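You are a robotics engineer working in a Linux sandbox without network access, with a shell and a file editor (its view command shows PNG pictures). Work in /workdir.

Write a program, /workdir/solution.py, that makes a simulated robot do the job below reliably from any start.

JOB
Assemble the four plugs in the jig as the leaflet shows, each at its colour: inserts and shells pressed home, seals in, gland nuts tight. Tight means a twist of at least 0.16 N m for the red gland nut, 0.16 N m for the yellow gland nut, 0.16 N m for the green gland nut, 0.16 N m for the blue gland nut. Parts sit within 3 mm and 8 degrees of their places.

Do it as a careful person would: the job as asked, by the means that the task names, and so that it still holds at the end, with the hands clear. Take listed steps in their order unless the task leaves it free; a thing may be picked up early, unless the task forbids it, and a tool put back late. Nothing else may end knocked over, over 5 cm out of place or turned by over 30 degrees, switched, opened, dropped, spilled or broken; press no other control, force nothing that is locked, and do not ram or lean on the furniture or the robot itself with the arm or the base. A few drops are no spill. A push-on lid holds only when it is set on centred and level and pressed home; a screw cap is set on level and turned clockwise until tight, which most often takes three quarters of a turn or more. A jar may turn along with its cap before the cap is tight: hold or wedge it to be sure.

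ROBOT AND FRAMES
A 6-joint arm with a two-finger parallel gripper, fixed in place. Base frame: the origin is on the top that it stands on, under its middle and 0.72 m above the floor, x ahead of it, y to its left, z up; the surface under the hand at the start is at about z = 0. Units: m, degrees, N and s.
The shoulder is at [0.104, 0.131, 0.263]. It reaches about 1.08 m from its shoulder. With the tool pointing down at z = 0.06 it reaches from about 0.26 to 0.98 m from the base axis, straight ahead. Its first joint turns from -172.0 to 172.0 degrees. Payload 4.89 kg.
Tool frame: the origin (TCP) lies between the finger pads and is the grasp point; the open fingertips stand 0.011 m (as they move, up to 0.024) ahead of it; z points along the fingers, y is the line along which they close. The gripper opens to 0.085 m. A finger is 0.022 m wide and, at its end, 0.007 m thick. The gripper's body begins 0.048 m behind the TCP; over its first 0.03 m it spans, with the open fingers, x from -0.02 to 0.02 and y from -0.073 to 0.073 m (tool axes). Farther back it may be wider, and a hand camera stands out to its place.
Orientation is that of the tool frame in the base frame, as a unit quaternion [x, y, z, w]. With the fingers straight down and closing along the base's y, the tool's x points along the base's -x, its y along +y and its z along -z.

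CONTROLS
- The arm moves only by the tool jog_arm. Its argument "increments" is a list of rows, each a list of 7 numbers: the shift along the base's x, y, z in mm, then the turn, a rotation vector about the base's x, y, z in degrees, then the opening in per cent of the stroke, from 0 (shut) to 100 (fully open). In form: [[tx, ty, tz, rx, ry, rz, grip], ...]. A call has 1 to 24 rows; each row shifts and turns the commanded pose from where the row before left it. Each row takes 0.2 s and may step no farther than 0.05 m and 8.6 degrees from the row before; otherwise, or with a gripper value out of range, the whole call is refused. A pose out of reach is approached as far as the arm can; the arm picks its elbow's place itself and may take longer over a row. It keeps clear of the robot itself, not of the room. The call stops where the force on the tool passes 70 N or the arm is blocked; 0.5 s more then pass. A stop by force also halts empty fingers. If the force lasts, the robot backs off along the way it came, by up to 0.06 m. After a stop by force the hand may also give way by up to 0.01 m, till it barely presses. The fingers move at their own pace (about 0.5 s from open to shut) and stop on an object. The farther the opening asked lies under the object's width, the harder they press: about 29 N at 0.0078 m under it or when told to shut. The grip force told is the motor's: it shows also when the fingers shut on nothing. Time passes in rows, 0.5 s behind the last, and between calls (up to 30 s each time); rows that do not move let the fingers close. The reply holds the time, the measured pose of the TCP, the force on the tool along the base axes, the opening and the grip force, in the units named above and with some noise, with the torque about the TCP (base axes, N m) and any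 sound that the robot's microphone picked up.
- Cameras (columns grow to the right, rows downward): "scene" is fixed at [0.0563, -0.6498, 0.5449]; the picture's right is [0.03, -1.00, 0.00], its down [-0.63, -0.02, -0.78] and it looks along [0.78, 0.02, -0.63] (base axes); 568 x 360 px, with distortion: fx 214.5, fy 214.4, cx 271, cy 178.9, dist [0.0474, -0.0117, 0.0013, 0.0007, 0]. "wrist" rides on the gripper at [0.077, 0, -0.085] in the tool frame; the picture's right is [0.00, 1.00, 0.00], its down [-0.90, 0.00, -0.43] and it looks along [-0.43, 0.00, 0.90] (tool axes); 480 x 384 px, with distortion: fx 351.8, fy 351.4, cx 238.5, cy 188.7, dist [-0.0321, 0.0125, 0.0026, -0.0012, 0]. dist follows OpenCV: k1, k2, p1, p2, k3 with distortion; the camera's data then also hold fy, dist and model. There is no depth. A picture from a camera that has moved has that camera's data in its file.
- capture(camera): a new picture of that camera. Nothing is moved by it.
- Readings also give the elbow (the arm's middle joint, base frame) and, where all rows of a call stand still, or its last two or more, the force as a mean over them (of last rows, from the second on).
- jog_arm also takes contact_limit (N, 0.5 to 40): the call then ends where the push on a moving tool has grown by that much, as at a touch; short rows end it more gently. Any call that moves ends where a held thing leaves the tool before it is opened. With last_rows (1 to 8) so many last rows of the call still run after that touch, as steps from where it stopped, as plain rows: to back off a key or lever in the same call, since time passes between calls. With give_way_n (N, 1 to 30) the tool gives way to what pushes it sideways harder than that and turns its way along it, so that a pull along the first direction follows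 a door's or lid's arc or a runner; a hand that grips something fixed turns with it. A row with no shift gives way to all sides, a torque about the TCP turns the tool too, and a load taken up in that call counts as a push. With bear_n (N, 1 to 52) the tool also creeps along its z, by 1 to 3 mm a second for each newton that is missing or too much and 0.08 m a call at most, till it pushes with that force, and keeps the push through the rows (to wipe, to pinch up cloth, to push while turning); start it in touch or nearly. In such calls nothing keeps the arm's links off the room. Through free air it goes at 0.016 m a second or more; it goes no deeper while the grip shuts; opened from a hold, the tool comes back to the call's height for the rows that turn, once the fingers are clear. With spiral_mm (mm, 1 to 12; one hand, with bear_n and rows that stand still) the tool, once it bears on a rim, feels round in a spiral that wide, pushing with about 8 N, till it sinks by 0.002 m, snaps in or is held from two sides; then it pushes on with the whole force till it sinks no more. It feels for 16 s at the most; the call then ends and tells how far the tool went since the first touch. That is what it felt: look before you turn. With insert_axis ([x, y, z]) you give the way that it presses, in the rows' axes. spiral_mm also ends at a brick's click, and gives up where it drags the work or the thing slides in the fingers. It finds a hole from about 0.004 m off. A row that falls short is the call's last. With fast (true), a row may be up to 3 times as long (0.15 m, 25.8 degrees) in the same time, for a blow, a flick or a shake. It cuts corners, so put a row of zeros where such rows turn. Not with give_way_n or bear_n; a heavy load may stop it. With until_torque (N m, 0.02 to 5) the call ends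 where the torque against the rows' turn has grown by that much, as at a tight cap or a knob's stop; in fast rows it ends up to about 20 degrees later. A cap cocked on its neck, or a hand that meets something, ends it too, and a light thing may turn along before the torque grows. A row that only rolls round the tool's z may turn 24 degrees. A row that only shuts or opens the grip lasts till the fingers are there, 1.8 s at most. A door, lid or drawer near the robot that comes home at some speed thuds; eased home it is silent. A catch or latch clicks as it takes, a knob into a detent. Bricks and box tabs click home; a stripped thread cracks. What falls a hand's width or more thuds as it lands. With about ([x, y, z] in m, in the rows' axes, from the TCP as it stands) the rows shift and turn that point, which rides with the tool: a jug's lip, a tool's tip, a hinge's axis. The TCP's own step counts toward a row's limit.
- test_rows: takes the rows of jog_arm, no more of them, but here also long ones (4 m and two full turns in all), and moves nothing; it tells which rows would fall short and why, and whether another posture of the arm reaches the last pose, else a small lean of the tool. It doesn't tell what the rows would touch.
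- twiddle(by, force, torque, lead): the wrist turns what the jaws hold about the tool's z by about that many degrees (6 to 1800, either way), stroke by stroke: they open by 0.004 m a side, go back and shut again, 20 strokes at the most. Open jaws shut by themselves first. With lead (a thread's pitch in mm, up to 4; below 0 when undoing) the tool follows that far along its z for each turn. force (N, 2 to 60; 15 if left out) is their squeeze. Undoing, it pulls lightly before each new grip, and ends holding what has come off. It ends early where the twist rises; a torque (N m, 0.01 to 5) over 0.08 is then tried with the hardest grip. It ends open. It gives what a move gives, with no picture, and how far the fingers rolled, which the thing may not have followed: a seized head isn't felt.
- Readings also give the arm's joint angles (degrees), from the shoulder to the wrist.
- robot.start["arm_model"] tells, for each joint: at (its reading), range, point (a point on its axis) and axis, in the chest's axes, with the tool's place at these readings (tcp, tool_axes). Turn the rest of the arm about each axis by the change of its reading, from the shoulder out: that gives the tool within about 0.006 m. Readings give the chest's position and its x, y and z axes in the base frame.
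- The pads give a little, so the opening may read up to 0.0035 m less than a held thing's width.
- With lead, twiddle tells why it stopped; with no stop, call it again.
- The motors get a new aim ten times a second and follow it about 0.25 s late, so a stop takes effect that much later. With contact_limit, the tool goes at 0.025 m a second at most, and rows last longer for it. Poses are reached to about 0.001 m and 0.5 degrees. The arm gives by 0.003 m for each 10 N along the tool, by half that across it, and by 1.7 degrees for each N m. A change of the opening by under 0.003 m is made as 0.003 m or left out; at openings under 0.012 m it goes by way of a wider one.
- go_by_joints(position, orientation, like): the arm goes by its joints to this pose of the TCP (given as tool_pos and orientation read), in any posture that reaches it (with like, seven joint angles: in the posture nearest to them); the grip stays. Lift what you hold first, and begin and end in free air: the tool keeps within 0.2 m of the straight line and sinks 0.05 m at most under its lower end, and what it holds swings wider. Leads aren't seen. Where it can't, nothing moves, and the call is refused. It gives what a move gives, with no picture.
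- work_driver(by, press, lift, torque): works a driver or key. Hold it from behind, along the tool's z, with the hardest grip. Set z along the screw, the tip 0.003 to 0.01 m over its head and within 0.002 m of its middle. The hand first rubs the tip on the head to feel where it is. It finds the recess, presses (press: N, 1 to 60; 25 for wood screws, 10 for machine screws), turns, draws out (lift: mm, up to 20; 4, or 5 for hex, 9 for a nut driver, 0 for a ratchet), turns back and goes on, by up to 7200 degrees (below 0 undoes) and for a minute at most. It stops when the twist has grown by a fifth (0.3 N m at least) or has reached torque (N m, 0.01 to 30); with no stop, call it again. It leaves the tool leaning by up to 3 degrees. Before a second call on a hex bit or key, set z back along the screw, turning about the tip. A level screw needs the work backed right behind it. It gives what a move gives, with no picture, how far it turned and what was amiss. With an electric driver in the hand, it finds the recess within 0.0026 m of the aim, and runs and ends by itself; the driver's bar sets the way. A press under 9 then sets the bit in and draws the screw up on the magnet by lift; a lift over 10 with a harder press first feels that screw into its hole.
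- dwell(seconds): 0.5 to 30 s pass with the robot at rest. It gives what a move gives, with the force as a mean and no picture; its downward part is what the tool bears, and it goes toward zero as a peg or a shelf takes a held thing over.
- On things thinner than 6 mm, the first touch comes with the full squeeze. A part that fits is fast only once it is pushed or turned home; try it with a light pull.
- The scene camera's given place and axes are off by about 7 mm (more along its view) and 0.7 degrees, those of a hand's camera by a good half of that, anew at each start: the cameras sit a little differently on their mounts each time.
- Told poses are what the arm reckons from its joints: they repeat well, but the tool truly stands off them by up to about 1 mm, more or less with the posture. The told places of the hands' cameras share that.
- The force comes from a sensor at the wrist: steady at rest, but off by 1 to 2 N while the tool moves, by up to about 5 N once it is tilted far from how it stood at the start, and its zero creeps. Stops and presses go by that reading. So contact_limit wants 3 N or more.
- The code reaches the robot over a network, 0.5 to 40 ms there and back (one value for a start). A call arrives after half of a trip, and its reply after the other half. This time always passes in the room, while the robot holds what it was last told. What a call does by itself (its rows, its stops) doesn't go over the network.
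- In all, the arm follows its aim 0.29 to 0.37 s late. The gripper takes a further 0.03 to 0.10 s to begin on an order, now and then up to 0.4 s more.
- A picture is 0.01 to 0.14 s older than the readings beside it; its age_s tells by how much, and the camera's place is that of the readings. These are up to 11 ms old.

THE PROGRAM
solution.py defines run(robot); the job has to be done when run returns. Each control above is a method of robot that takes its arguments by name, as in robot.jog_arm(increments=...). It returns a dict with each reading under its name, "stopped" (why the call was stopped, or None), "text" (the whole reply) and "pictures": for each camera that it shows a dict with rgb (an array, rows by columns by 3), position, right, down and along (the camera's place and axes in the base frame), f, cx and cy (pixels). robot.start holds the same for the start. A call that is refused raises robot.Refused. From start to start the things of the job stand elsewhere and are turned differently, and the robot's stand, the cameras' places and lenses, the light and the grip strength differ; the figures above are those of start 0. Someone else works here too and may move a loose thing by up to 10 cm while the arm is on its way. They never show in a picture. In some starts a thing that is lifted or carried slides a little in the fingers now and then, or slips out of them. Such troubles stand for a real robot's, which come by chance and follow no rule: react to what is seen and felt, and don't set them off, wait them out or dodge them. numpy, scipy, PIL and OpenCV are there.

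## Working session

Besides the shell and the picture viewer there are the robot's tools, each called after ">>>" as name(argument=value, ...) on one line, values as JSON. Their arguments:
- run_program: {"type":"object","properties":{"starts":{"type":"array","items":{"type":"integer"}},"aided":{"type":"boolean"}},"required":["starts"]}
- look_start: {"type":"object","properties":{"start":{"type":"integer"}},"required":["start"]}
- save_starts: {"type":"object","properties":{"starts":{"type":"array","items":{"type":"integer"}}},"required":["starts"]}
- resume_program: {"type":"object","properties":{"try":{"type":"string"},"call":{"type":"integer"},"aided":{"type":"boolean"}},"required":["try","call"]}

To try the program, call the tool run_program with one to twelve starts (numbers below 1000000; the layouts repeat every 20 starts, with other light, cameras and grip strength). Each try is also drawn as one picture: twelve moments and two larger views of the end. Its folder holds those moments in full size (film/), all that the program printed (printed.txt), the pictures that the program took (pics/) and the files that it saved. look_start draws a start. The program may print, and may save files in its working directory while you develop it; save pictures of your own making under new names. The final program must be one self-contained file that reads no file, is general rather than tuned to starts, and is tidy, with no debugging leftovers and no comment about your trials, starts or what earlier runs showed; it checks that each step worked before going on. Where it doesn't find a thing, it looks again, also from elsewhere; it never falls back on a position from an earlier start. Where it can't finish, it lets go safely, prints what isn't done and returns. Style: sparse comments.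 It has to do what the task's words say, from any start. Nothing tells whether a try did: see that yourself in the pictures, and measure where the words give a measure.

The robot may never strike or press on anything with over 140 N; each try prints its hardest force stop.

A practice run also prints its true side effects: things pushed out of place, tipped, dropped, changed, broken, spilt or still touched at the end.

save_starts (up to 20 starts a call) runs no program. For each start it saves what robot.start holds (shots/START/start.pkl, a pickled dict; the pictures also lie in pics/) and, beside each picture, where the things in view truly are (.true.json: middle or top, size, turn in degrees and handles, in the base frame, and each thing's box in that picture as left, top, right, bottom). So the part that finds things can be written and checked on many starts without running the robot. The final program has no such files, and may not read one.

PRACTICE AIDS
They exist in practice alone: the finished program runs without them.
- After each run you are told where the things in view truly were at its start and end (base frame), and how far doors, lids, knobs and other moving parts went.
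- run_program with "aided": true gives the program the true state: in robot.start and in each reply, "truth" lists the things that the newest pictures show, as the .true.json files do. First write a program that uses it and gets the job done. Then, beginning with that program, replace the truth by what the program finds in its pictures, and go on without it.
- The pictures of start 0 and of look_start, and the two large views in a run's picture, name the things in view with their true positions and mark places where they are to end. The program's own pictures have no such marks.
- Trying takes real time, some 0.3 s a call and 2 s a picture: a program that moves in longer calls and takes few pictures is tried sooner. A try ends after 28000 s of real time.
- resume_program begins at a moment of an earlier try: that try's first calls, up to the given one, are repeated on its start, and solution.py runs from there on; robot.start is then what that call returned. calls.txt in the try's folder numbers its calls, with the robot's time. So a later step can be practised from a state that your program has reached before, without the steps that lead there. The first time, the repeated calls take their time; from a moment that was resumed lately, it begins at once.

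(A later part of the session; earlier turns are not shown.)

```bash
cd /workdir; cat src/10_head.py src/15_hand.py src/20_view.py src/30_jig.py
```

```text
"""Assembles four plugs in their jig: inserts, shells, seals, gland nuts. Lengths are in mm."""
import contextlib
import copy
import itertools
import re

import cv2
import numpy as np
from scipy import ndimage
from scipy.optimize import least_squares
from scipy.spatial.transform import Rotation

COLOURS = ("red", "yellow", "green", "blue")
UP = np.array([0.0, 0.0, 1.0])
TOOL_DOWN = np.diag([-1.0, 1.0, -1.0])

JIG_HALF = (148.0, 35.5)
JIG_HEIGHT = 26.0
STATIONS = (-111.0, -37.0, 37.0, 111.0)
PATCH_Y, PATCH_HALF = -29.4, (17.0, 5.5)
PIN_X = 9.5
BLOCK_HALF, BLOCK_HEIGHT = 62.0, 24.0
LEAFLET_HALF, LEAFLET_HEIGHT, LEAFLET_SLOPE = 210.0, 275.0, 2.0


class Trouble(Exception):
    """A step did not work out."""


def turn(axis, degrees):
    """Rotation matrices about an axis; broadcasts over the angles."""
    axis = np.asarray(axis, float)
    vec = np.radians(np.asarray(degrees, float))[..., None] * axis / np.linalg.norm(axis, axis=-1, keepdims=True)
    return Rotation.from_rotvec(vec.reshape(-1, 3)).as_matrix().reshape(vec.shape[:-1] + (3, 3))


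def rot_z(degrees):
    return turn(UP, degrees)


def rot_y(degrees):
    return turn([0, 1, 0], degrees)


def from_rotvec(degrees):
    return Rotation.from_rotvec(degrees, degrees=True).as_matrix()


def to_rotvec(R):
    return Rotation.from_matrix(R).as_rotvec(degrees=True)


def unit(v):
    return v / np.maximum(np.linalg.norm(v, axis=-1, keepdims=True), 1e-9)


def wrap(degrees, period=360.0):
    return (degrees + period / 2) % period - period / 2


def bearing(v):
    return np.degrees(np.arctan2(v[..., 1], v[..., 0]))


def slant(v):
    """Angle between a direction and the vertical."""
    return np.degrees(np.arccos(np.clip(v[..., 2], -1, 1)))


def ramp(x, zero, one):
    return np.clip((x - zero) / (one - zero), 0, 1)


def first(item):
    return item[0]


def grid(*axes):
    return np.stack(np.meshgrid(*axes, indexing="ij"), -1).reshape(-1, len(axes)).astype(float)


class Pose:
    def __init__(self, R, p):
        self.R, self.p = np.asarray(R, float), np.asarray(p, float)

    def __matmul__(self, other):
        return Pose(self.R @ other.R, self.R @ other.p + self.p)

    def inverse(self):
        return Pose(self.R.T, -self.R.T @ self.p)

    def to_world(self, points):
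        return np.asarray(points, float) @ self.R.T + self.p

    def to_local(self, points):
        return (np.asarray(points, float) - self.p) @ self.R

    def shifted(self, by):
        return Pose(self.R, self.p + by)

    @property
    def axis(self):
        return self.R[:, 2]


# ---------------------------------------------------------------- the robot's build

SHOULDER = np.array([60.0, 0.0, 263.0])
UPPER_ARM, FOREARM, SIDE_STEP, WRIST_LINK, HAND_LENGTH = 425.0, 392.0, 133.0, 100.0, 242.0
PLATE_CENTRE, PLATE_HALF = np.array([0.0, -30.0, 87.0]), np.array([153.0, 187.0, 19.0])
# The first joint's limit at the camera mast, by the slope of the upper arm.
MAST_SLOPES, MAST_HEADINGS = (30, 50, 64, 72, 78, 88, 98, 108, 120), (-127, -115, -107.5, -107.5, -113, -113, -105.5, -105.5, -112)
MAX_ROLL = 170.0
FULL_GAP = 85.0


def from_plate(points):
    """Distance from the plate that carries the arm and overhangs the bench."""
    return np.linalg.norm(np.maximum(np.abs(points - PLATE_CENTRE) - PLATE_HALF, 0), axis=-1)


def fingertip(gap):
    """How far the fingertips stand ahead of the TCP."""
    return np.sqrt(57.15 ** 2 - ((gap - 11) / 2) ** 2) - 32.85


def finger_sections(gap):
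    """Cross-sections of one finger from its tip back: (z, half width, inner y, outer y)."""
    tip, inner = fingertip(gap), gap / 2
    return np.array([(tip, 11, inner, inner + 7.5), (tip - 12, 11, inner, inner + 7.5),
                     (tip - 15, 11, inner, inner + 11.5), (tip - 34, 13.5, inner, inner + 16),
                     (tip - 42, 15, inner, inner + 29), (-48, 20, 0.7 * inner, max(inner + 32, 58)),
                     (-72, 20, 0.7 * inner, max(inner + 32, 64))])


def finger_outline(gap):
    z, half, inner, outer = finger_sections(gap).T
    return np.array([[np.c_[sx * half, sy * y, z] for sx, y in ((-1, inner), (1, inner), (1, outer), (-1, outer))]
                     for sy in (-1, 1)]).transpose(0, 2, 1, 3)


def hand_points(gap):
    """Points on the fingers, the gripper's body and its camera, in the tool frame."""
    sections = finger_sections(gap)
    points = []
    for back in (0, 6, 12, 16, 25, 34, 42, 52, 64, 78, 90):
        z = sections[0, 0] - back
        half, inner, outer = (np.interp(-z, -sections[:, 0], sections[:, i]) for i in (1, 2, 3))
        across = np.linspace(inner, outer, 2 + int((outer - inner) / 14))
        points.append(grid(np.linspace(-half, half, 5 if back == 0 else 3), np.r_[across, -across], [z]))
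    ring = rot_z(np.arange(0, 360, 30))[:, :, 0] * 42
    points += [ring - z * UP for z in (74, 100, 130, 160, 190)]
    points += [grid([-20, 0, 20], [-14, 0, 14], [-48]), grid([-62, -48], [-25, 0, 25], [-66, -118]),
               grid([62, 84, 106], [-46, -23, 0, 23, 46], [-66, -104])]
    return np.concatenate(points)


class Posture:
    """The arm's joints for one or many tool poses."""

    def __init__(self, R, p):
        z = R[..., 2]
        self.wrist = p - HAND_LENGTH * z
        flat = self.wrist - SHOULDER
        radius = np.hypot(flat[..., 0], flat[..., 1])
        self.heading = bearing(flat) - np.degrees(np.arcsin(np.minimum(SIDE_STEP / radius, 1)))
        frame = rot_z(self.heading)
        ahead, self.left = frame[..., 0], frame[..., 1]
        self.out = unit(np.cross(z, self.left))
        self.roll = np.degrees(np.arctan2((R[..., 1] * self.out).sum(-1), -(R[..., 0] * self.out).sum(-1)))
        self.knuckle = self.wrist - WRIST_LINK * self.out - SIDE_STEP * self.left
        span = self.knuckle - SHOULDER
        length = np.linalg.norm(span, axis=-1)
        bend = np.arccos(np.clip((UPPER_ARM ** 2 + length ** 2 - FOREARM ** 2) / (2 * UPPER_ARM * length), -1, 1))
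        rise = np.arctan2(span[..., 2], (span * ahead).sum(-1)) + bend
        self.elbow = SHOULDER + UPPER_ARM * (np.cos(rise)[..., None] * ahead + np.sin(rise)[..., None] * UP)
        fold = (unit(self.knuckle - self.elbow) * -self.out).sum(-1)
        from_mast = self.heading - np.interp(np.degrees(rise), MAST_SLOPES, MAST_HEADINGS)
        self.strain = ramp(length, 770, 810) + ramp(length, 220, 155) + ramp(radius, 260, 190) + 0.5 * ramp(from_mast, 4, 0)
        self.in_reach = ((length < 810) & (length > 155) & (radius > 190) & (from_mast > 0) & (self.heading < 100)
                         & (np.abs(self.roll) <= MAX_ROLL) & (np.abs((z * self.left).sum(-1)) < 0.83) & (fold < 0.3))

    def links(self):
        """Centres of balls of radius 60 that cover the forearm and the wrist."""
        forearm = [self.elbow + t * (self.knuckle - self.elbow) for t in (0, 0.25, 0.5, 0.7, 0.85, 1)]
        return np.stack(forearm + [self.knuckle + y * self.left for y in (65, SIDE_STEP)] + [self.wrist], -2)


def rolled(z, p, roll):
    """The orientations with this finger direction and this angle of the last joint."""
    out = Posture(np.stack([z, z, z], -1), p).out
    x = (turn(z, roll) @ -out[..., None])[..., 0]
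    return np.stack([x, np.cross(z, x), z], -1)


def straight(a, b, step=45.0, step_degrees=8.0):
    spin = to_rotvec(b.R @ a.R.T)
    count = int(max(1, np.ceil(np.linalg.norm(b.p - a.p) / step), np.ceil(np.linalg.norm(spin) / step_degrees)))
    return [Pose(from_rotvec(spin * t) @ a.R, a.p + t * (b.p - a.p)) for t in np.arange(1, count + 1) / count]


def swing(a, b):
    """Poses on an arc round the arm's base, along which the last joint stays in its range."""
    ends = []
    for pose in (a, b):
        flat = pose.p - SHOULDER
        ends.append(np.r_[bearing(flat), np.hypot(*flat[:2]), pose.p[2], pose.axis @ rot_z(bearing(flat)), Posture(pose.R, pose.p).roll])
    for count in range(1, 120):
        v = ends[0] + np.linspace(0, 1, count + 1)[:, None] * (ends[1] - ends[0])
        frames = rot_z(v[:, 0])
        p = frames[:, :, 0] * v[:, 1:2] + v[:, 2:3] * UP + SHOULDER * [1, 1, 0]
        R = rolled(unit((frames @ v[:, 3:6, None])[..., 0]), p, v[:, 6])
        spins = np.linalg.norm(to_rotvec(R[1:] @ R[:-1].transpose(0, 2, 1)), axis=1)
        if np.linalg.norm(np.diff(p, axis=0), axis=1).max() < 48 and spins.max() < 8.4 and count > abs(v[-1, 6] - v[0, 6]) / 30:
            return [Pose(*pose) for pose in zip(R[1:], p[1:])]
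    raise Trouble("no way between two poses")


# ---------------------------------------------------------------- pictures

class View:
    """A picture, the place of its camera, and its colours measured against the bench top's."""

    def __init__(self, picture, camera, bench_tint=None):
        self.camera = camera
        self.rgb = picture["rgb"].astype(np.float32)
        self.K = np.array([[picture["f"], 0, picture["cx"]], [0, picture.get("fy", picture["f"]), picture["cy"]], [0, 0, 1.0]])
        self.dist = np.array(picture.get("dist", np.zeros(5)), float)
        self.height, self.width = self.rgb.shape[:2]
        self.clear = np.ones((self.height, self.width), np.float32)
        logs = np.log(cv2.GaussianBlur(self.rgb, (0, 0), 0.7) + 6)
        tint = logs[..., [0, 2]] - logs[..., [1]]
        if bench_tint is None:
            green = -(tint[..., 0] + 0.35 * tint[..., 1])
            chosen = green > np.percentile(green, 80)
            bench_tint = np.append(np.median(tint[chosen], 0), np.median(logs[chosen, 1]))
        self.bench_tint = bench_tint
        self.u, self.v = (tint - bench_tint[:2]).astype(np.float32).transpose(2, 0, 1)
        self.light = (logs.max(2) - bench_tint[2]).astype(np.float32)
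        self.tone = cv2.GaussianBlur(np.sqrt(self.rgb + 4), (0, 0), 0.5)
        self.maps = {}

    def shade(self, name):
        """How much each pixel looks like a colour, from 0 to 1."""
        if name not in self.maps:
            u, v, light = self.u, self.v, self.light
            rule = {
                "red": lambda: ramp(u, 0.62, 0.85) * ramp(v + 0.25 * u, -0.25, -0.05),
                "yellow": lambda: ramp(v, -0.4, -0.65) * ramp(u, 0.05, 0.15) * ramp(u + 0.15 * v, 0.5, 0.4),
                "green": lambda: ramp(u, -0.17, -0.32) * ramp(v, 0.25, 0.1),
                "blue": lambda: ramp(v, 0.32, 0.52) * ramp(u, 0.1, 0.0),
                "black": lambda: (ramp(cv2.morphologyEx(light, cv2.MORPH_BLACKHAT, np.ones((65, 65))), 0.35, 0.6) * ramp(light, -0.4, -0.65)
                                  * ramp(np.abs(u - 0.1), 0.35, 0.25) * ramp(np.abs(v - 0.15), 0.45, 0.3)),
                "brown": lambda: ramp(u, 0.13, 0.25) * ramp(u, 0.9, 0.7) * ramp(v + 0.5 * u, -0.2, -0.05) * ramp(light, 0.6, 0.3),
                "bench": lambda: (ramp(np.abs(cv2.GaussianBlur(u + 0.3 * v, (0, 0), 1) + 0.04), 0.115, 0.085)
                                  * ramp(np.abs(v), 0.35, 0.25) * ramp(light, -1.2, -0.9) * (self.rgb.max(2) < 232)),
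            }[name]
            self.maps[name] = rule().astype(np.float32)
        return self.maps[name]

    def project(self, points):
        q = self.camera.to_local(points)
        depth = np.maximum(q[..., 2], 1.0)
        x, y = np.clip(q[..., 0] / depth, -1.7, 1.7), np.clip(q[..., 1] / depth, -1.7, 1.7)
        k1, k2, p1, p2, k3 = self.dist
        r = x * x + y * y
        g = 1 + r * (k1 + r * (k2 + r * k3))
        pixels = np.stack([x * g + 2 * p1 * x * y + p2 * (r + 2 * x * x), y * g + p1 * (r + 2 * y * y) + 2 * p2 * x * y], -1)
        return np.where(q[..., 2:] > 1.0, pixels * self.K.diagonal()[:2] + self.K[:2, 2], -1000.0)

    def scale(self, point):
        """Pixels to the mm at a point."""
        return self.K[0, 0] / np.linalg.norm(point - self.camera.p)

    def rays(self, pixels):
        flat = cv2.undistortPoints(np.asarray(pixels, float).reshape(-1, 1, 2), self.K, self.dist).reshape(-1, 2)
        return unit(np.c_[flat, np.ones(len(flat))] @ self.camera.R.T).reshape(np.shape(pixels)[:-1] + (3,))

    def on_level(self, pixels, z):
        rays = self.rays(pixels)
        return self.camera.p + rays * (z - self.camera.p[2]) / np.minimum(rays[..., 2:], -1e-3)

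    def at(self, image, points):
        """The image's values where these points show; zero outside the picture."""
        return sample(image, self.project(points))

    def without(self, solids, margin=2):
        """The same view with these convex solids left out of account."""
        view = copy.copy(self)
        hidden = np.zeros(self.clear.shape, np.uint8)
        for points in solids:
            pixels = self.project(points)
            if (pixels > -1000).all():
                cv2.fillConvexPoly(hidden, cv2.convexHull(pixels.clip(-2000, 2000).round().astype(np.int32)), 1)
        view.clear = self.clear * (1 - cv2.dilate(hidden, np.ones((2 * margin + 1,) * 2)))
        return view


def sample(image, pixels):
    flat = pixels.reshape(-1, 2).astype(np.float32)
    padded = np.resize(flat, (len(flat) // 1024 + 1, 1024, 2))
    values = cv2.remap(image, padded, None, cv2.INTER_LINEAR)
    return values.reshape((-1,) + image.shape[2:])[:len(flat)].reshape(pixels.shape[:-1] + image.shape[2:])


def told_camera(picture):
    u, _, v = np.linalg.svd(np.array([picture["right"], picture["down"], picture["along"]], float).T)
    return Pose(u @ v, 1000 * np.array(picture["position"]))


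def level_grid(centre, half, step, z):
    """Points of a level rectangle, indexed [x, y]."""
    xs, ys = (np.arange(-(h // step), h // step + 1) * step + c for c, h in zip(centre[:2], half))
    return grid(xs, ys, [z]).reshape(len(xs), len(ys), 3)


# ---------------------------------------------------------------- the jig

def spot_jig(view, centre, half, step):
    """Places where a picture shows a brown bar with coloured patches on the bench, best first."""
    cells = level_grid(centre, (half, half), step, JIG_HEIGHT)
    brown, bench = view.at(view.shade("brown"), cells), view.at(view.shade("bench"), cells)
    brown *= view.at(view.clear, cells)
    patches = view.at(np.max([view.shade(c) for c in COLOURS], 0), cells)
    around = level_grid((0, 0), (200, 200), step, 0)
    best, best_yaw = np.full(brown.shape, -1.0), np.zeros(brown.shape)
    for yaw in np.arange(0, 360, 3.0):
        x, y = (around @ rot_z(yaw)).transpose(2, 0, 1)[:2]
        outside = np.maximum(np.abs(x) - JIG_HALF[0], np.abs(y) - JIG_HALF[1])
        patch = (np.abs(y - PATCH_Y) < PATCH_HALF[1]) & (np.abs(x[..., None] - STATIONS).min(-1) < PATCH_HALF[0])
        top, ring = (outside < 0) & ~patch, (outside > 4) & (outside < 40)

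        def mean(image, where):
            return cv2.filter2D(image, -1, (where / where.sum()).astype(np.float32), borderType=cv2.BORDER_CONSTANT)

        score = mean(brown, top) * np.sqrt(np.maximum(mean(bench, ring), 0)) * (0.7 + 0.5 * mean(patches, patch))
        best_yaw[score > best] = yaw
        best = np.maximum(best, score)
    peaks = np.argwhere((best == ndimage.maximum_filter(best, int(200 / step))) & (best > 0.15))
    found = [(best[i, j], Pose(rot_z(best_yaw[i, j]), cells[i, j])) for i, j in peaks]
    return sorted(found, key=lambda item: -item[0])


HOLES = np.array([(x + side * PIN_X, 0, 0) for x in STATIONS for side in (-1, 1)])
PATCHES = np.array([(x, PATCH_Y, 0) for x in STATIONS])


def jig_marks(view, jig):
    """The pixels of the jig's holes and colour patches, as (index into HOLES + PATCHES, pixel)."""
    red = view.rgb[..., 0] + 4
    dark = ramp(cv2.GaussianBlur(red, (0, 0), 0.8) / cv2.medianBlur(red.clip(0, 255).astype(np.uint8), 19), 0.85, 0.55)
    dark = (dark * view.clear).astype(np.float32)
    shifts = grid(np.arange(-14, 15), np.arange(-14, 15), [0])
    tries = [(view.at(dark, jig.to_world(HOLES @ rot_z(yaw).T + shifts[:, None])).sum(1), yaw) for yaw in np.arange(-4, 4.1, 0.5)]
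    score, yaw = max(tries, key=lambda item: item[0].max())
    if score.max() < 3:
        return []
    jig = jig @ Pose(rot_z(yaw), shifts[score.argmax()])
    marks = []
    for index, mark in enumerate(np.r_[HOLES, PATCHES]):
        is_hole = index < len(HOLES)
        around = level_grid((0, 0), (5.5, 5.5) if is_hole else (22, 8), 0.25, 0)
        for _ in range(4):
            cells = jig.to_world(mark + around)
            if view.at(view.clear, cells).min() < 0.99:
                break
            colours = view.at(view.rgb, cells)
            if is_hole:
                radius = np.linalg.norm(around, axis=-1)
                weight = ramp(colours[..., 0] / max(np.median(colours[radius > 4, 0]), 1), 0.85, 0.6) * (radius < 4.5)
            else:
                board = np.median(np.r_[colours[:8, 20:], colours[-8:, 20:]], (0, 1))
                paint = np.median(colours[50:-50, 24:-24], (0, 1)) - board
                weight = ramp((colours - board) @ paint / max(paint @ paint, 100), 0.3, 0.7) * (around[..., 1] > -6.5)
            area = weight.sum() / 16
            if not (8 < area < 40 if is_hole else 300 < area < 450):
                break
            mark = mark + (weight[..., None] * around).sum((0, 1)) / weight.sum()
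        else:
            marks.append((index, view.project(jig.to_world(mark))))
    return marks


def calibrate(views, jig, mount):
    """The jig's pose and the camera's true mount that together explain the marks in all views."""
    marks = [jig_marks(view, jig) for view in views]
    if sum(len(found) >= 6 for found in marks) < 4:
        raise Trouble("the jig's holes were not seen from enough sides")

    def unpack(x):
        return jig @ Pose(rot_z(x[3]), x[:3]), mount @ Pose(from_rotvec(x[7:10]), x[4:7])

    def misfit(x):
        new_jig, new_mount = unpack(x)
        places = new_jig.to_world(np.r_[HOLES, PATCHES + [0, x[10], 0]])
        errors = [[(new_jig.p[2] - JIG_HEIGHT) / 3], x[4:7] / 30, x[7:10] / 3, [x[10] / 3]]
        for view, found in zip(views, marks):
            view.camera = view.tool @ new_mount
            errors += [view.project(places[index]) - pixel for index, pixel in found]
        return np.concatenate(errors)

    result = least_squares(misfit, np.zeros(11), loss="soft_l1", f_scale=0.3)
    if np.median(np.abs(misfit(result.x))) > 0.6:
        raise Trouble("the views of the jig do not agree")
    return unpack(result.x)


def station_colours(views, jig):
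    spots = jig.to_world(PATCHES[:, None] + grid(np.arange(-12, 13, 4), [-2, 0, 2], [0]))
    votes = sum(np.array([view.at(view.shade(colour) * view.clear, spots).mean(1) for colour in COLOURS]) for view in views)
    order = max(itertools.permutations(range(4)), key=lambda p: votes[range(4), p].sum())
    return dict(zip(COLOURS, order))
```

```bash
cd /workdir; cat src/40_parts.py src/45_fit.py
```

```text
# ---------------------------------------------------------------- the parts' shapes

RADIALS = rot_z(np.arange(0, 360, 15))[:, :, 0]


def spread(a, b, step=1.2):
    count = max(1, int(round(np.linalg.norm(b - a) / step)))
    return a + (np.arange(count)[:, None] + 0.5) / count * (b - a)


class Lathe:
    """A round solid; its section runs counter-clockwise through (radius, z)."""

    def __init__(self, section, x=0.0):
        self.section, self.offset = np.array(section, float), np.array([x, 0.0, 0.0])
        steps = np.roll(self.section, -1, 0) - self.section
        self.normals = unit(steps[:, ::-1] * [1, -1])
        self.map = np.zeros((480, 240), np.uint8)
        cv2.fillPoly(self.map, [((self.section + [0, 30]) * 8).round().astype(np.int32)], 1)
        rings = [RADIALS * r + z * UP + self.offset for r, z in self.section]
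        self.pieces = [np.r_[a, b] for a, b, step in zip(rings, rings[1:], steps) if step[1] > 0]

    def inside(self, points):
        q = points - self.offset
        rows, columns = ((q[..., 2] + 30) * 8).round().astype(int), (np.hypot(q[..., 0], q[..., 1]) * 8).round().astype(int)
        return self.map[rows.clip(0, 479), columns.clip(0, 239)] > 0

    def edges(self, eye):
        eye = eye - self.offset
        for i, ((r, z), normal) in enumerate(zip(self.section, self.normals)):
            if r > 0:
                count = int(2 * np.pi * r / 1.2)
                frames = rot_z(np.arange(count) * 360 / count)
                ring = frames[:, :, 0] * r + z * UP
                facing = [((frames[:, :, 0] * n[0] + n[1] * UP) * (eye - ring)).sum(1) for n in (self.normals[i - 1], normal)]
                shows = (facing[0] * facing[1] < 0) | (self.normals[i - 1] @ normal < 0.5)
                yield ring[shows] + self.offset, frames[shows, :, 1]
            if normal[0] > 0.05:
                cosine = (r - normal[1] * (eye[2] - z) / normal[0]) / max(np.hypot(*eye[:2]), 1e-6)
                for side in (-1, 1) if abs(cosine) < 1 else ():
                    radial = rot_z(bearing(eye) + side * np.degrees(np.arccos(cosine)))[:, 0]
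                    a, b = (radial * radius + height * UP for radius, height in self.section[[i, (i + 1) % len(self.section)]])
                    yield spread(a, b) + self.offset, np.tile(unit(b - a), (len(spread(a, b)), 1))


class Box:
    def __init__(self, centre, half):
        self.centre, self.half = np.array(centre, float), np.array(half, float)
        self.pieces = [self.centre + grid([-1, 1], [-1, 1], [-1, 1]) * self.half]

    def inside(self, points):
        return (np.abs(points - self.centre) < self.half).all(-1)

    def edges(self, eye):
        for a, b in itertools.combinations(self.pieces[0], 2):
            if np.count_nonzero(a - b) == 1:
                yield spread(a, b), np.tile(unit(b - a), (len(spread(a, b)), 1))


class Shape:
    """A part about the middle of its bounding box, z up as it sits in the plug."""

    def __init__(self, name, body, extras=()):
        self.name, self.body, self.solids = name, body, [body, *extras]
        self.pieces = [piece for solid in self.solids for piece in solid.pieces]
        self.hull = np.unique(np.concatenate(self.pieces).round(2), axis=0)
        self.radius = np.linalg.norm(self.hull, axis=1).max()
        self.width = 2 * self.hull[:, 0].max()
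        self.half_height = round(self.hull[:, 2].max())
        self.middle = np.average([piece.mean(0) for piece in body.pieces], 0, [np.ptp(piece, axis=0).prod() for piece in body.pieces])

    def edges(self, eye, solids=None):
        """Points of the outline and creases that show from the eye, with their directions."""
        points, directions = (np.concatenate(items) for items in zip(*(edge for solid in solids or self.solids for edge in solid.edges(eye))))
        sight = points[:, None] + unit(eye - points)[:, None] * np.r_[0.6, 1.2, np.arange(2, 46, 1.5)][:, None]
        outward = unit(points * [1, 1, 0]) * 0.15
        hidden = np.any([solid.inside(sight + outward[:, None]) for solid in self.solids], 0).any(1)
        return points[~hidden], directions[~hidden]


INSERT = Shape("insert", Lathe([(0, -2.6), (18.4, -2.6), (18.5, 1.3), (15.5, 1.3), (15.5, 11.9), (0, 11.9)]), [
    *(Lathe([(0, -22), (1, -22), (1.9, -20), (1.9, -2.6), (0, -2.6)], x) for x in (-PIN_X, PIN_X)),
    *(Box((x, 0, 16), (2.9, 3.95, 4.05)) for x in (-PIN_X, PIN_X)),
    *(Lathe([(0, 20), (2.15, 20), (2.15, 21.8), (0, 21.8)], x) for x in (-PIN_X, PIN_X)),
    Box((0, 0, 16.3), (0.75, 3.75, 4.4))])
SHELL = Shape("shell", Lathe([(16, -21.7), (18.45, -21.7), (18.7, -18), (18.7, 4.7), (17.7, 7.9), (12, 12), (10.1, 14.2),
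                              (9.7, 21.7), (6.9, 21.7), (6.9, 8), (16, 2)]))
NUT = Shape("gland nut", Lathe([(10, -10.6), (13.5, -10.6), (13.9, -7), (13.9, 7), (13, 11), (4.7, 11), (4.7, 8.3), (10, 8.3)]))
SEAL = Shape("seal", Lathe([(3.6, -8.6), (6.25, -8.6), (6.55, -6.5), (6.55, 6.5), (6.25, 8.6), (3.6, 8.6)]))
BLOCK = Shape("block", Box((0, 0, 0), (BLOCK_HALF, BLOCK_HALF, BLOCK_HEIGHT / 2)))


class Part:
    """A part; its pose is None while it is in the hand or not found."""

    def __init__(self, shape, colour):
        self.shape, self.colour = shape, colour
        self.pose, self.station, self.tries, self.rests = None, None, 0, []

    def __str__(self):
        return self.shape.name if self.shape is SEAL else f"{self.colour} {self.shape.name}"

    @property
    def centre(self):
        return self.pose.p

    def solids(self):
        return [self.pose.to_world(piece) for piece in self.shape.pieces]

    def hull(self):
        return self.pose.to_world(self.shape.hull)


# ---------------------------------------------------------------- finding parts in pictures

def edge_pixels(shape, pose, view, solids=None):
    """The shape's visible edge points, their pixels and their normals in the picture."""
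    points, directions = shape.edges(pose.to_local(view.camera.p), solids)
    pixels = view.project(pose.to_world(points))
    along = view.project(pose.to_world(points + directions)) - pixels
    keep = (sample(view.clear, pixels) > 0.99) & (np.linalg.norm(along, axis=1) > 0.3 * view.scale(pose.p))
    return points[keep], pixels[keep], unit(along[keep])[:, ::-1] * [1, -1]


def edge_profiles(view, pixels, normals, reach):
    """Offsets along the normals, and the contrast there."""
    offsets = np.arange(-np.ceil(2 * reach) - 1, np.ceil(2 * reach) + 2) / 2
    spots = pixels[:, None] + normals[:, None] * offsets[:, None]
    tones = sum(sample(view.tone, spots + normals[:, None, ::-1] * [side, -side]) for side in (-1, 0, 1)) / 3
    return offsets[1:-1], np.linalg.norm(tones[:, 2:] - tones[:, :-2], axis=-1)


def edge_support(shape, pose, views, solids=None):
    """The share of the shape's edges that the pictures bear out."""
    found = []
    for view in views:
        offsets, contrast = edge_profiles(view, *edge_pixels(shape, pose, view, solids)[1:], 2.5)
        near = contrast[:, np.abs(offsets) <= 0.5].max(1, initial=0)
        found.append(ramp(near, 0.15, 0.7) * ramp(near / (contrast.max(1, initial=0) + 1e-6), 0.5, 0.9))
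    return np.concatenate(found).sum() / (sum(map(len, found)) + 10)


def fit_edges(shape, pose, views, freedom, axes=None, reach=2.5, solids=None):
    """Moves the shape onto the pictures' edges. Freedom is how far it may shift (mm) and turn (degrees) in these axes."""
    axes = np.eye(3) if axes is None else axes
    start, x, freedom = pose, np.zeros(6), np.maximum(np.array(freedom, float), 1e-3)

    def moved(x):
        return Pose(from_rotvec(axes @ x[3:]) @ start.R, start.p + axes @ x[:3])

    for spread_mm in np.geomspace(reach, 0.2, 9):
        pose, nudged = moved(x), [moved(x + 0.1 * step) for step in np.eye(6)]
        normal_matrix, pull = np.diag(freedom ** -2), -x * freedom ** -2
        for view in views:
            width = max(spread_mm * view.scale(pose.p), 0.6)
            points, pixels, normals = edge_pixels(shape, pose, view, solids)
            offsets, contrast = edge_profiles(view, pixels, normals, 2.5 * width + 0.5)
            left, middle, right = contrast[:, :-2], contrast[:, 1:-1], contrast[:, 2:]
            peak = (middle >= left) & (middle > right)
            where = offsets[1:-1] + 0.25 * (left - right) / np.where(peak, left - 2 * middle + right, -1e9)
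            chance = peak * ramp(middle, 0.15, 1.5) * np.exp(-0.5 * (where / width) ** 2)
            errors = (chance * where).sum(1) / (chance.sum(1) + 1e-9)
            weights = chance.sum(1) / (chance.sum(1) + 0.25) / (3 * width) ** 2
            slopes = np.array([((view.project(other.to_world(points)) - pixels) * normals).sum(1) / 0.1 for other in nudged])
            normal_matrix += (slopes * weights) @ slopes.T
            pull += (slopes * weights) @ errors
        x = x + np.linalg.solve(normal_matrix, pull)
    return moved(x)


def slide(shape, colour, pose, views, shifts):
    """The pose after the shift at which the body's edges lie best on the rim of something of this colour."""
    score = 0
    for view in views:
        _, pixels, normals = edge_pixels(shape, pose, view, [shape.body])
        moves = (view.project(pose.p + shifts) - view.project(pose.p))[:, None]
        step = normals * max(0.7, 0.6 * view.scale(pose.p))
        contrast = np.linalg.norm(sample(view.tone, pixels + moves + step) - sample(view.tone, pixels + moves - step), axis=-1)
        inward = unit(view.project(pose.to_world(shape.middle)) - pixels) * 1.5 * view.scale(pose.p)
        tinted = sample(view.shade(colour), pixels + moves + inward)
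        score += (ramp(contrast, 0.2, 1.5) * (0.4 + tinted)).sum(1) / (len(pixels) + 10)
    return pose.shifted(shifts[np.argmax(score)])


class Blot:
    """The patch of one colour that a view shows round a point."""

    def __init__(self, view, colour, point, radius):
        self.view = view
        scale = view.scale(point)
        self.zoom = min(1.0, 28 / (radius * scale))
        half = int(1.3 * radius * scale * self.zoom) + 3
        self.corner = view.project(point) - half / self.zoom
        pixels = self.corner + grid(*2 * [np.arange(2 * half + 1)]).reshape(2 * half + 1, -1, 2)[..., ::-1] / self.zoom
        others = np.max([sample(view.shade(other), pixels) for other in COLOURS if other != colour], 0)
        clear = sample(view.clear, pixels) > 0.5
        mask = (sample(view.shade(colour), pixels) > 0.5) & clear
        labels = ndimage.label(ndimage.binary_fill_holes(ndimage.binary_closing(mask, iterations=1)))[0]
        distance = np.linalg.norm(pixels - view.project(point), axis=-1) / (radius * scale)
        counts = np.bincount(labels[distance < 0.6], minlength=2)[1:]
        self.mask = np.isin(labels, 1 + np.flatnonzero(counts > 0.2 * counts.max())) & (distance < 1.3)
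        self.counts = clear & ((others < 0.5) | self.mask)
        self.whole = clear[distance < 0.9].mean()
        self.centre = pixels[self.mask].mean(0) if self.mask.any() else view.project(point)

    def draw(self, pose, pieces, grow):
        drawn = np.zeros(self.mask.shape, np.uint8)
        for piece in pieces:
            outline = (self.view.project(pose.to_world(piece)) - self.corner) * self.zoom
            outline += grow * unit(outline - outline.mean(0))
            cv2.fillConvexPoly(drawn, cv2.convexHull((outline * 16).round().astype(np.int32)), 1, shift=4)
        return drawn > 0

    def overlap(self, shape, pose, with_metal=False):
        counts = self.counts
        if with_metal:
            counts = counts & ~self.draw(pose, shape.pieces[len(shape.body.pieces):], 0.5)
        drawn = self.draw(pose, shape.body.pieces, -0.5)
        return (drawn & self.mask & counts).sum() / max(((drawn | self.mask) & counts).sum(), 1)


def crossing(views, pixels, near):
    """The point where the pixels' rays meet."""
    matrix, vector = 0.003 * np.eye(3), 0.003 * near
    for view, pixel in zip(views, pixels):
        ray = view.rays(pixel)
        across = np.eye(3) - np.outer(ray, ray)
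        matrix, vector = matrix + across, vector + across @ view.camera.p
    return np.linalg.solve(matrix, vector)


def sightings(views, colours, cells):
    """For each colour, the cells on which the views agree that something of that colour stands there."""
    seen, votes = np.zeros(cells.shape[:-1]), {colour: np.zeros(cells.shape[:-1]) for colour in colours}
    for view in views:
        pixels = view.project(cells)
        weight = sample(view.clear, pixels) * ramp(np.linalg.norm(cells - view.camera.p, axis=-1), 750, 450)
        seen += weight
        for colour in colours:
            votes[colour] += weight * sample(view.shade(colour), pixels)
    found = {}
    for colour in colours:
        blur = 0.8 if colour == "black" else 1.8
        share = ndimage.gaussian_filter(votes[colour] / np.maximum(seen, 1.3), (0, blur, blur))
        peaks = (share == ndimage.maximum_filter(share, (5, 5 * blur + 1, 5 * blur + 1))) & (share > 0.3)
        found[colour] = cells[peaks][np.argsort(-share[peaks])]
    return found


def best_views(views, point, radius, count=4):
    """Near views that show the point whole, from different sides."""
    rim = point + radius * np.r_[np.eye(3), -np.eye(3)]
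    left = [view for view in views if view.at(view.clear, rim).mean() > 0.6]
    chosen = []
    while left and len(chosen) < count:
        def cost(view):
            sight = view.camera.p - point
            alike = max((unit(sight) @ unit(other.camera.p - point) for other in chosen), default=0)
            return np.linalg.norm(sight) * (2 - view.at(view.clear, rim).min() + ramp(alike, 0.85, 1))
        chosen.append(min(left, key=cost))
        left.remove(chosen[-1])
    return chosen


SURE, LIKELY = 0.8, 0.66
TILTS = np.array([rot_z(heading) @ rot_y(tilt) for tilt in (0, 49, 78, 106, 142, 180) for heading in np.arange(0, 360 if tilt % 180 else 1, 24)])


def rest_gap(shape, pose):
    """How far a pose is from resting on the bench, the block or the jig."""
    low = pose.to_world(shape.hull)[:, 2].min()
    if shape is INSERT and -1 < low < 25 and slant(pose.axis) < 60:
        return 0.0
    return max(min(abs(low), abs(low - 25)) - 1.5, 0.0)


def blots_of(colour, point, radius, views):
    for _ in range(3):
        blots = [Blot(view, colour, point, max(radius, 12)) for view in views]
        whole = [blot for blot in blots if blot.whole > 0.97 and blot.mask.any()] or blots
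        point = crossing([blot.view for blot in whole], [blot.centre for blot in whole], point)
    return point, blots


def likeness(shape, colour, pose, views):
    """How well the pictures show this part in this pose, up to 1."""
    blots = [Blot(view, colour, pose.to_world(shape.middle), max(shape.radius, 12)) for view in views]
    overlaps = [blot.overlap(shape, pose, with_metal=True) for blot in blots]
    return 0.25 * (np.mean(overlaps) + max(overlaps)) + 0.5 * edge_support(shape, pose, views)


def polish(shape, pose, views, tilt):
    pose = fit_edges(shape, pose, views, [4, 4, 4, tilt, tilt, 0], pose.R, 1.5, [shape.body])
    return fit_edges(shape, settle_spin(shape, pose, views), views, [3, 3, 3, 5, 5, 10 * (shape is INSERT)], pose.R, 1.2)


def recognise(shape, colour, point, views, upright_only=False):
    """The pose in which the shape best explains what is seen near a point, and how well (up to 1)."""
    views = best_views(views, point, shape.radius)
    if len(views) < 2:
        return 0.0, None

    def judged(pose):
        return likeness(shape, colour, pose, views) - 0.02 * min(rest_gap(shape, pose), 8) + 0.015 * (slant(pose.axis) < 12), pose

    span = np.arange(-8, 8.1, 1.0)
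    standing = Pose(np.eye(3), [*point[:2], shape.half_height])
    results = [judged(polish(shape, slide(shape, colour, standing, views, grid(span, span, [0, 5] if shape is INSERT else [0])), views, 4))]
    if results[0][0] > SURE or upright_only:
        return results[0]
    point, blots = blots_of(colour, point, shape.radius, views)

    def overlap(pose):
        return np.mean([blot.overlap(shape, pose) for blot in blots])

    guesses = [Pose(R, point - R @ shape.middle) for R in TILTS]
    scores = np.array([overlap(pose) - 0.005 * min(rest_gap(shape, pose), 8) for pose in guesses])
    tried = []
    for i in np.argsort(-scores):
        if scores[i] < max(0.45, scores.max() - 0.15) or len(tried) == 5 or max(results, key=first)[0] > SURE:
            break
        if all(guesses[i].axis @ axis < 0.85 for axis in tried):
            tried.append(guesses[i].axis)
            results.append(judged(polish(shape, climb(overlap, guesses[i], shape.middle, tilting=i > 0), views, 15 if i else 4)))
    return max(results, key=first)


def climb(score, pose, pivot, tilting):
    best = score(pose)
    for size in (2.0, 1.0, 1.0):
        for step in np.r_[np.eye(5), -np.eye(5)] * size:
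            if tilting or not step[3:].any():
                R = pose.R @ from_rotvec(4 * np.append(step[3:], 0))
                other = Pose(R, pose.p + (pose.R - R) @ pivot + step[:3])
                value = score(other)
                if value > best:
                    best, pose = value, other
    return pose


def settle_spin(shape, pose, views):
    """Turns an insert about its axis till its pins and terminals match."""
    if shape is not INSERT:
        return pose
    options = [Pose(pose.R @ rot_z(spin), pose.p) for spin in np.arange(0, 180, 7.5)]
    return max(options, key=lambda option: edge_support(INSERT, option, views, INSERT.solids[1:]))
```

```bash
cd /workdir; cat src/50_bench.py src/60_arm.py
```

```text
# ---------------------------------------------------------------- what stands on the bench

class Bench:
    """A height map laid along the jig; y runs from the jig towards the leaflet and the wall."""
    HALF, COARSE, FINE = np.array([760.0, 560.0]), 5.0, 1.25
    LEVELS = np.r_[np.arange(0, 91, 3), 100, 115, 130, 160, 190, 220, 250, 280]
    UNKNOWN, WALL = 110.0, 415.0

    def __init__(self, jig):
        self.jig = jig
        self.frame = Pose(jig.R, jig.p * [1, 1, 0])
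        self.local = level_grid((0, 0), self.HALF, self.COARSE, 0)
        self.cells = self.frame.to_world(self.local)
        self.carved = np.full(self.cells.shape[:2], self.UNKNOWN)
        self.parts, self.block = [], None
        self.leaflet, self.leaflet_half = self.frame @ Pose(np.eye(3), [0, 145, 0]), LEAFLET_HALF + 160
        self.fields = {}

    def changed(self):
        self.fields = {}

    def carved_by(self, views, heights):
        """Whatever lies on a ray that ends on bare bench is free air."""
        heights = heights.copy()
        for view in views:
            bare = cv2.erode((view.shade("bench") * view.clear > 0.5).astype(np.float32), np.ones((3, 3)))
            for z in (0, 12, 25, 40, 60, 80):
                todo = heights > z
                heights[todo] = np.where(view.at(bare, self.cells[todo] + z * UP) > 0.5, z, heights[todo])
        return heights

    def carve(self, views):
        self.carved = self.carved_by(views, self.carved)
        self.changed()

    def match(self, solid, ignored, yaws, outside):
        """Where a footprint fits best: solid within, free round it. Outside tells how far points lie beyond it."""
        around = level_grid((0, 0), (250, 120), self.COARSE, 0)
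        guesses = []
        for yaw in yaws:
            beyond = outside(*(around @ rot_z(yaw)).transpose(2, 0, 1)[:2])
            inner, ring = (cv2.filter2D(np.where(ignored, 0.6, image), -1, where / where.sum())
                           for image, where in ((solid, beyond < 0), (~solid, (beyond > 0) & (beyond < 15))))
            score = inner ** 3 * ring * (np.abs(self.local[..., :2]) < (480, 280)).all(-1)
            guesses.append((score.max(), Pose(self.frame.R @ rot_z(yaw), self.cells[np.unravel_index(score.argmax(), score.shape)])))
        return max(guesses, key=first)

    def find_furnishings(self, views):
        """Places the leaflet by its foot, and the slotted block."""
        heights = self.carved_by(views, np.full(self.carved.shape, self.UNKNOWN))
        x, y = np.moveaxis(self.local[..., :2], -1, 0)
        score, foot = self.match(heights > 0, (y < 100) | (y > 320) | (np.abs(x) > 400), np.arange(-12, 12.1, 0.5),
                                 lambda x, y: np.where(y > 25, 99, np.maximum(np.abs(x) - LEAFLET_HALF, -y)))
        if score > 0.6:
            self.leaflet, self.leaflet_half = foot, LEAFLET_HALF
        ignored = self.covered(self.boxes()[:1], 0) | (from_plate(self.cells) < 70)
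        score, pose = self.match(heights > BLOCK_HEIGHT + 1, ignored, np.arange(0, 90, 3.0), lambda x, y: np.maximum(np.abs(x), np.abs(y)) - BLOCK_HALF)
        views = best_views(views, pose.p, 70, 6)
        if score > 0.45 and views:
            self.block = fit_edges(BLOCK, pose.shifted(BLOCK_HEIGHT / 2 * UP), views, [6, 6, 0.2, 0, 0, 5], reach=4)
        self.changed()

    def behind_leaflet(self, points, margin):
        x, y = np.moveaxis(self.leaflet.to_local(points)[..., :2], -1, 0)
        return np.where(np.abs(x) < self.leaflet_half + margin, np.maximum(y + margin, 0), 0)

    def boxes(self):
        return [(self.jig, JIG_HALF, JIG_HEIGHT)] + ([(self.block, (BLOCK_HALF, BLOCK_HALF), BLOCK_HEIGHT)] if self.block else [])

    def covered(self, boxes, margin):
        return np.any([(np.abs(pose.to_local(self.cells)[..., :2]) < np.add(half, margin)).all(-1) for pose, half, _ in boxes], 0)

    def in_the_open(self, points):
        """Which points lie on the bench, the jig or the block, rather than on the leaflet or the robot."""
        low = ndimage.uniform_filter(((self.carved < 25) | self.covered(self.boxes(), 0)).astype(np.float32), 13)
        is_low = ndimage.map_coordinates(low, (self.to_index(points) * self.FINE / self.COARSE).T, order=0) > 0.3
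        return is_low & (self.behind_leaflet(points, 0) < 3) & (from_plate(points) > 20)

    def placed_parts(self):
        return [part for part in self.parts if part.pose is not None]

    def strange_things(self):
        """Heights of everything but the jig, the block and the parts."""
        heights, y = self.carved.copy(), self.local[..., 1]
        heights[ndimage.binary_opening(heights == self.UNKNOWN, np.ones((20, 20))) & (y > 150)] = LEAFLET_HEIGHT
        heights[self.covered(self.boxes(), 20) | (self.behind_leaflet(self.cells, 25) > 0)] = 0
        for part in self.placed_parts():
            heights[np.linalg.norm((self.cells - part.centre)[..., :2], axis=-1) < part.shape.radius + 20] = 0
        heights = np.maximum(heights, np.minimum(LEAFLET_SLOPE * self.behind_leaflet(self.cells, 12), LEAFLET_HEIGHT))
        heights[y > self.WALL] = 999
        return heights

    def to_index(self, points):
        return (self.frame.to_local(points)[..., :2] + self.HALF) / self.FINE

    def heights(self, without):
        size = (2 * self.HALF / self.FINE).astype(int) + 1
        heights = cv2.resize(self.strange_things().astype(np.float32), tuple(size[::-1]), interpolation=cv2.INTER_NEAREST)
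        patches = [(pose.to_world(grid([-half[0], half[0]], [-half[1], half[1]], [0])), top) for pose, half, top in self.boxes()]
        patches.append((SHOULDER + 135 * rot_z(np.arange(0, 360, 20))[:, :, 0], 270))
        for part in self.placed_parts():
            if part is not without:
                patches += [(points, points[:, 2].max()) for points in part.solids()]
        for points, top in patches:
            corners = self.to_index(points)[:, ::-1]
            low = np.clip(corners.min(0).astype(int), 0, size[::-1] - 1)
            window = heights[low[1]:max(int(corners[:, 1].max()) + 2, 0), low[0]:max(int(corners[:, 0].max()) + 2, 0)]
            if window.size:
                stamp = np.zeros(window.shape, np.float32)
                cv2.fillConvexPoly(stamp, cv2.convexHull(((corners - low) * 16).round().astype(np.int32)), float(top), shift=4)
                np.maximum(window, stamp, out=window)
        return heights

    def clearance(self, points, without=None):
        """Level distance from each point to the nearest thing that reaches up to it."""
        if without not in self.fields:
            heights = self.heights(without)
            self.fields = {**dict(list(self.fields.items())[-1:]), without: np.array([
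                (4 * self.FINE * cv2.distanceTransform((heights <= level).astype(np.uint8), cv2.DIST_L2, 5).clip(0, 50)).astype(np.uint8)
                for level in self.LEVELS])}
        field = self.fields[without]
        i, j = np.moveaxis(np.clip(self.to_index(points).round().astype(int), 0, np.array(field.shape[1:]) - 1), -1, 0)
        level = np.searchsorted(self.LEVELS, points[..., 2] - 1.5, "right") - 1
        return np.where(level < 0, -1.0, np.minimum(field[level, i, j] / 4 - self.FINE / 2, from_plate(points) - 1))

    def work_spot(self, without):
        """A free and handy place in front of the jig."""
        spots = self.frame.to_world(grid(np.arange(-200, 201, 20), np.arange(-240, -90, 20), [0]))
        around = np.concatenate([RADIALS * radius + height * UP for radius, height in ((0, 2), (50, 2), (100, 20), (160, 50))])
        free = np.minimum(self.clearance(spots[:, None] + around, without), 30).mean(1)
        free += np.minimum(self.clearance(spots + 2 * UP, without), 50)
        return spots[np.argmax(free - np.abs(np.linalg.norm((spots - SHOULDER)[:, :2], axis=1) - 520) / 60)]

    def room(self, R, p, points, without=None):
        """For tool poses, the least clearance of these tool points and of the arm; negative out of reach."""
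        posture = Posture(R, p)
        hand = self.clearance(points @ np.swapaxes(R, -1, -2) + p[..., None, :], without).min(-1)
        links = posture.links()
        arm_clear = (self.clearance(links[..., 3:, :] - 58 * UP, without) > 55).all(-1)
        from_wall = self.WALL - self.frame.to_local(links)[..., 1] - 60
        under_shelf = (links[..., 2] + 60 < np.interp(from_wall, [20, 170, 215, 216], [420, 600, 600, 9999])).all(-1)
        return np.where(posture.in_reach & arm_clear & under_shelf, hand, -9.0)


# ---------------------------------------------------------------- moving and looking

class Arm:
    """Keeps track of the commanded pose, which the rows of jog_arm build on."""

    def __init__(self, robot):
        self.robot = robot
        self.reply = robot.start
        self.aim, self.aim_known = self.pose, False
        self.asked_gap = self.gap
        self.snaps = self.popped = 0
        self.told_mount = self.mount = self.pose.inverse() @ told_camera(robot.start["pictures"]["wrist"])
        self.bench_tint = None

    @property
    def pose(self):
        return Pose(Rotation.from_quat(self.reply["orientation"]).as_matrix(), 1000 * np.array(self.reply["tool_pos"]))

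    @property
    def gap(self):
        return 1000 * self.reply["opening"]

    @property
    def load(self):
        """The force on the tool, and the torque about the vertical."""
        return np.r_[self.reply["force"], self.reply["wrist_torque"][2]]

    @property
    def roll(self):
        return Posture(self.aim.R, self.aim.p).roll

    def note(self, reply):
        """Keeps a reply, and count of the push fits heard to snap in and of those that have popped out."""
        self.reply = reply
        for sound in re.findall("snap|pop", "".join(re.findall("heard:.*", reply["text"]))):
            self.snaps += sound == "snap"
            self.popped = max(self.popped + (1 if sound == "pop" else -1), 0)

    def rows(self, poses):
        grip = float(np.clip(100 * self.asked_gap / FULL_GAP, 0, 100))
        return [[*(b.p - a.p).tolist(), *to_rotvec(b.R @ a.R.T).tolist(), grip] for a, b in zip([self.aim] + poses, poses)]

    def follow(self, poses, **options):
        """Runs through the poses; tells whether the call ran to its end."""
        for begin in range(0, len(poses), 24):
            chunk = poses[begin:begin + 24]
            self.note(self.robot.jog_arm(increments=self.rows(chunk), **options))
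            start, self.aim = self.aim, chunk[-1]
            if self.reply["stopped"] and "contact_limit" in options:
                way = unit(self.aim.p - start.p)
                self.aim, self.aim_known = Pose(self.aim.R, start.p + way * (way @ (self.pose.p - start.p))), False
                return False
            if self.reply["stopped"] or "fall short" in self.reply["text"]:
                self.aim, self.aim_known = self.pose, False
                return False
        return True

    def line(self, goal, step=45.0, **options):
        return self.follow(straight(self.aim, goal, step), **options)

    def lift(self, by, step=45.0, **options):
        return self.line(self.aim.shifted(by * UP), step, **options)

    def steer(self, point, goal):
        """Moves by what a point of the tool measurably lacks to its goal; the joints' play is not chased."""
        lack = goal - self.pose.to_world(point)
        lack[:2] = unit(lack[:2]) * max(np.linalg.norm(lack[:2]) - 0.4, 0)
        if np.linalg.norm(lack) > 0.15:
            self.line(self.aim.shifted(lack), 10, contact_limit=5)

    def set_gap(self, gap):
        self.asked_gap = gap
        self.follow([self.aim] * 2)

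    def anchor(self):
        """Makes the commanded pose exactly known again; the hand has to be in free air."""
        if self.aim_known and np.linalg.norm(self.aim.p - self.pose.p) < 1.3 and np.linalg.norm(to_rotvec(self.aim.R @ self.pose.R.T)) < 0.8:
            return
        try:
            self.note(self.robot.go_by_joints(position=(self.aim.p / 1000).tolist(), like=list(self.reply["joint angles"]),
                                              orientation=Rotation.from_matrix(self.aim.R).as_quat().tolist()))
            self.aim_known = True
        except self.robot.Refused:
            self.aim = self.pose

    def can_follow(self, poses):
        spread = [poses[i] for i in np.unique(np.linspace(len(poses) - 1, 0, min(len(poses), 24)).round().astype(int))]
        try:
            return "would fall short" not in self.robot.test_rows(increments=self.rows(spread))
        except self.robot.Refused:
            return True

    def picture(self, mask_fingers=True):
        picture = self.robot.capture(camera="wrist")["pictures"]["wrist"]
        tool = Pose(told_camera(picture).R @ self.told_mount.R.T, self.pose.p)
        view = View(picture, tool @ self.mount, self.bench_tint)
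        view.tool = tool
        fingers = finger_outline(self.gap) if mask_fingers else []
        return view.without([tool.to_world(np.concatenate(piece)) for finger in fingers for piece in zip(finger, finger[1:])])


def stack(poses):
    return np.array([pose.R for pose in poses]), np.array([pose.p for pose in poses])


class Pilot:
    """Finds free ways over the bench and places to look from."""

    def __init__(self, arm, bench):
        self.arm, self.bench = arm, bench
        self.held, self.in_hand = None, None

    def outline(self, gap):
        points = hand_points(gap)
        return np.r_[points, self.in_hand.to_world(self.held.shape.hull[::4])] if self.held else points

    def ways(self, a, b):
        """Ways between two poses: direct, over the top, and round by the front of the bench."""
        frame = self.bench.frame
        routes = [[]]
        for front in (np.inf, 90, -60):
            for height in (85, 100, 115, 130, 145, 170, 210, 250, 295):
                sides = []
                for end in (a, b):
                    x, y, z = frame.to_local(end.p)
                    sides.append([Pose(end.R, frame.to_world(p)) for p in ((x, y, max(z, min(height, 145))), (x, min(y, front), max(z, height)))])
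                if front == np.inf and height < 200:
                    routes += [sides[0][1:], sides[1][1:]]
                routes.append(sides[0] + sides[1][::-1])
        for route in routes:
            stops = [a] + route + [b]
            yield [pose for s, t in zip(stops, stops[1:]) if np.abs(s.p - t.p).max() + np.abs(s.R - t.R).max() > 1e-6 for pose in swing(s, t)]

    def way_to(self, goal, gap):
        points = self.outline(gap)
        start = self.arm.aim
        ends = self.bench.room(*stack([start, goal]), points)
        tight, refusals = [], 0
        for way in self.ways(start, goal):
            if not way:
                return [goal]
            R, p = stack([pose for s, t in zip([start] + way, way) for pose in straight(s, t, 16, 4)])
            travelled = [np.linalg.norm((p - end.p)[:, :2], axis=1) + 2 * np.linalg.norm(to_rotvec(R @ end.R.T), axis=1) for end in (start, goal)]
            room = self.bench.room(R, p - np.minimum(np.min(travelled, 0) / 5, 12)[:, None] * UP, points)
            allowed = np.min([end - 1.5 + 0.1 * t for end, t in zip(ends, travelled)], 0)
            if (room >= np.minimum(allowed, 15)).all():
                if self.arm.can_follow(way):
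                    return way
                refusals += 1
                if refusals == 3:
                    return None
            elif (room >= np.minimum(allowed, 5)).all():
                tight.append(way)
        return next((way for way in tight[:3] if self.arm.can_follow(way)), None)

    def go(self, goal, gap=None):
        """Travels to the goal; tells whether there was a way."""
        arm = self.arm
        way = self.way_to(goal, arm.gap if gap is None else max(gap, arm.gap))
        if way is None:
            return False
        if gap is not None:
            arm.asked_gap = gap
        if not arm.follow(way + [goal]):
            raise Trouble("the arm was stopped on its way: " + str(arm.reply["stopped"]))
        arm.anchor()
        return True

    def look(self, target, distance, slant_wanted=22.0, azimuth=None, unlike=()):
        """A picture of a point from the handiest free place, or None."""
        arm = self.arm
        options = grid(np.arange(0, 360, 15), [8, 22, 32, 42, 52, 62], [1, 1.25, 1.6])
        azimuths, slants, farther = options.T
        sight = arm.mount.R @ unit(np.array([0, -0.1, 1]))
        R = rot_z(azimuths) @ rot_y(np.degrees(np.arctan2(-sight[0], sight[2])) - slants) @ TOOL_DOWN
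        rays = R @ sight
        p = target - rays * (distance * farther)[:, None] - R @ arm.mount.p
        cost = np.abs(slants - slant_wanted) / 10 + 6 * (farther - 1) + effort(arm.aim, R, p) / 2 + 2 * Posture(R, p).strain
        if azimuth is not None:
            cost += np.abs(wrap(azimuths - azimuth)) / 8
        for view in unlike:
            cost += 10 * ramp(np.degrees(np.arccos(np.clip(rays @ unit(target - view.camera.p), -1, 1))), 42, 10)
        cost[self.bench.room(R, p - 10 * UP, self.outline(FULL_GAP)) < 15] = np.inf
        cost[~Posture(R, p).in_reach] = np.inf
        for best in np.argsort(cost)[:6]:
            if np.isfinite(cost[best]) and self.go(Pose(R[best], p[best]), FULL_GAP):
                view = arm.picture()
                self.bench.carve([view])
                return view
        return None


def effort(start, R, p):
    """Roughly the seconds that the arm takes from a pose to others."""
    roll = np.abs(Posture(R, p).roll - Posture(start.R, start.p).roll)
    lean = np.degrees(np.arccos(np.clip(R[..., 2] @ start.axis, -1, 1)))
    return np.maximum(np.hypot(roll, lean) / 42, np.linalg.norm(p - start.p, axis=-1) / 240)
```

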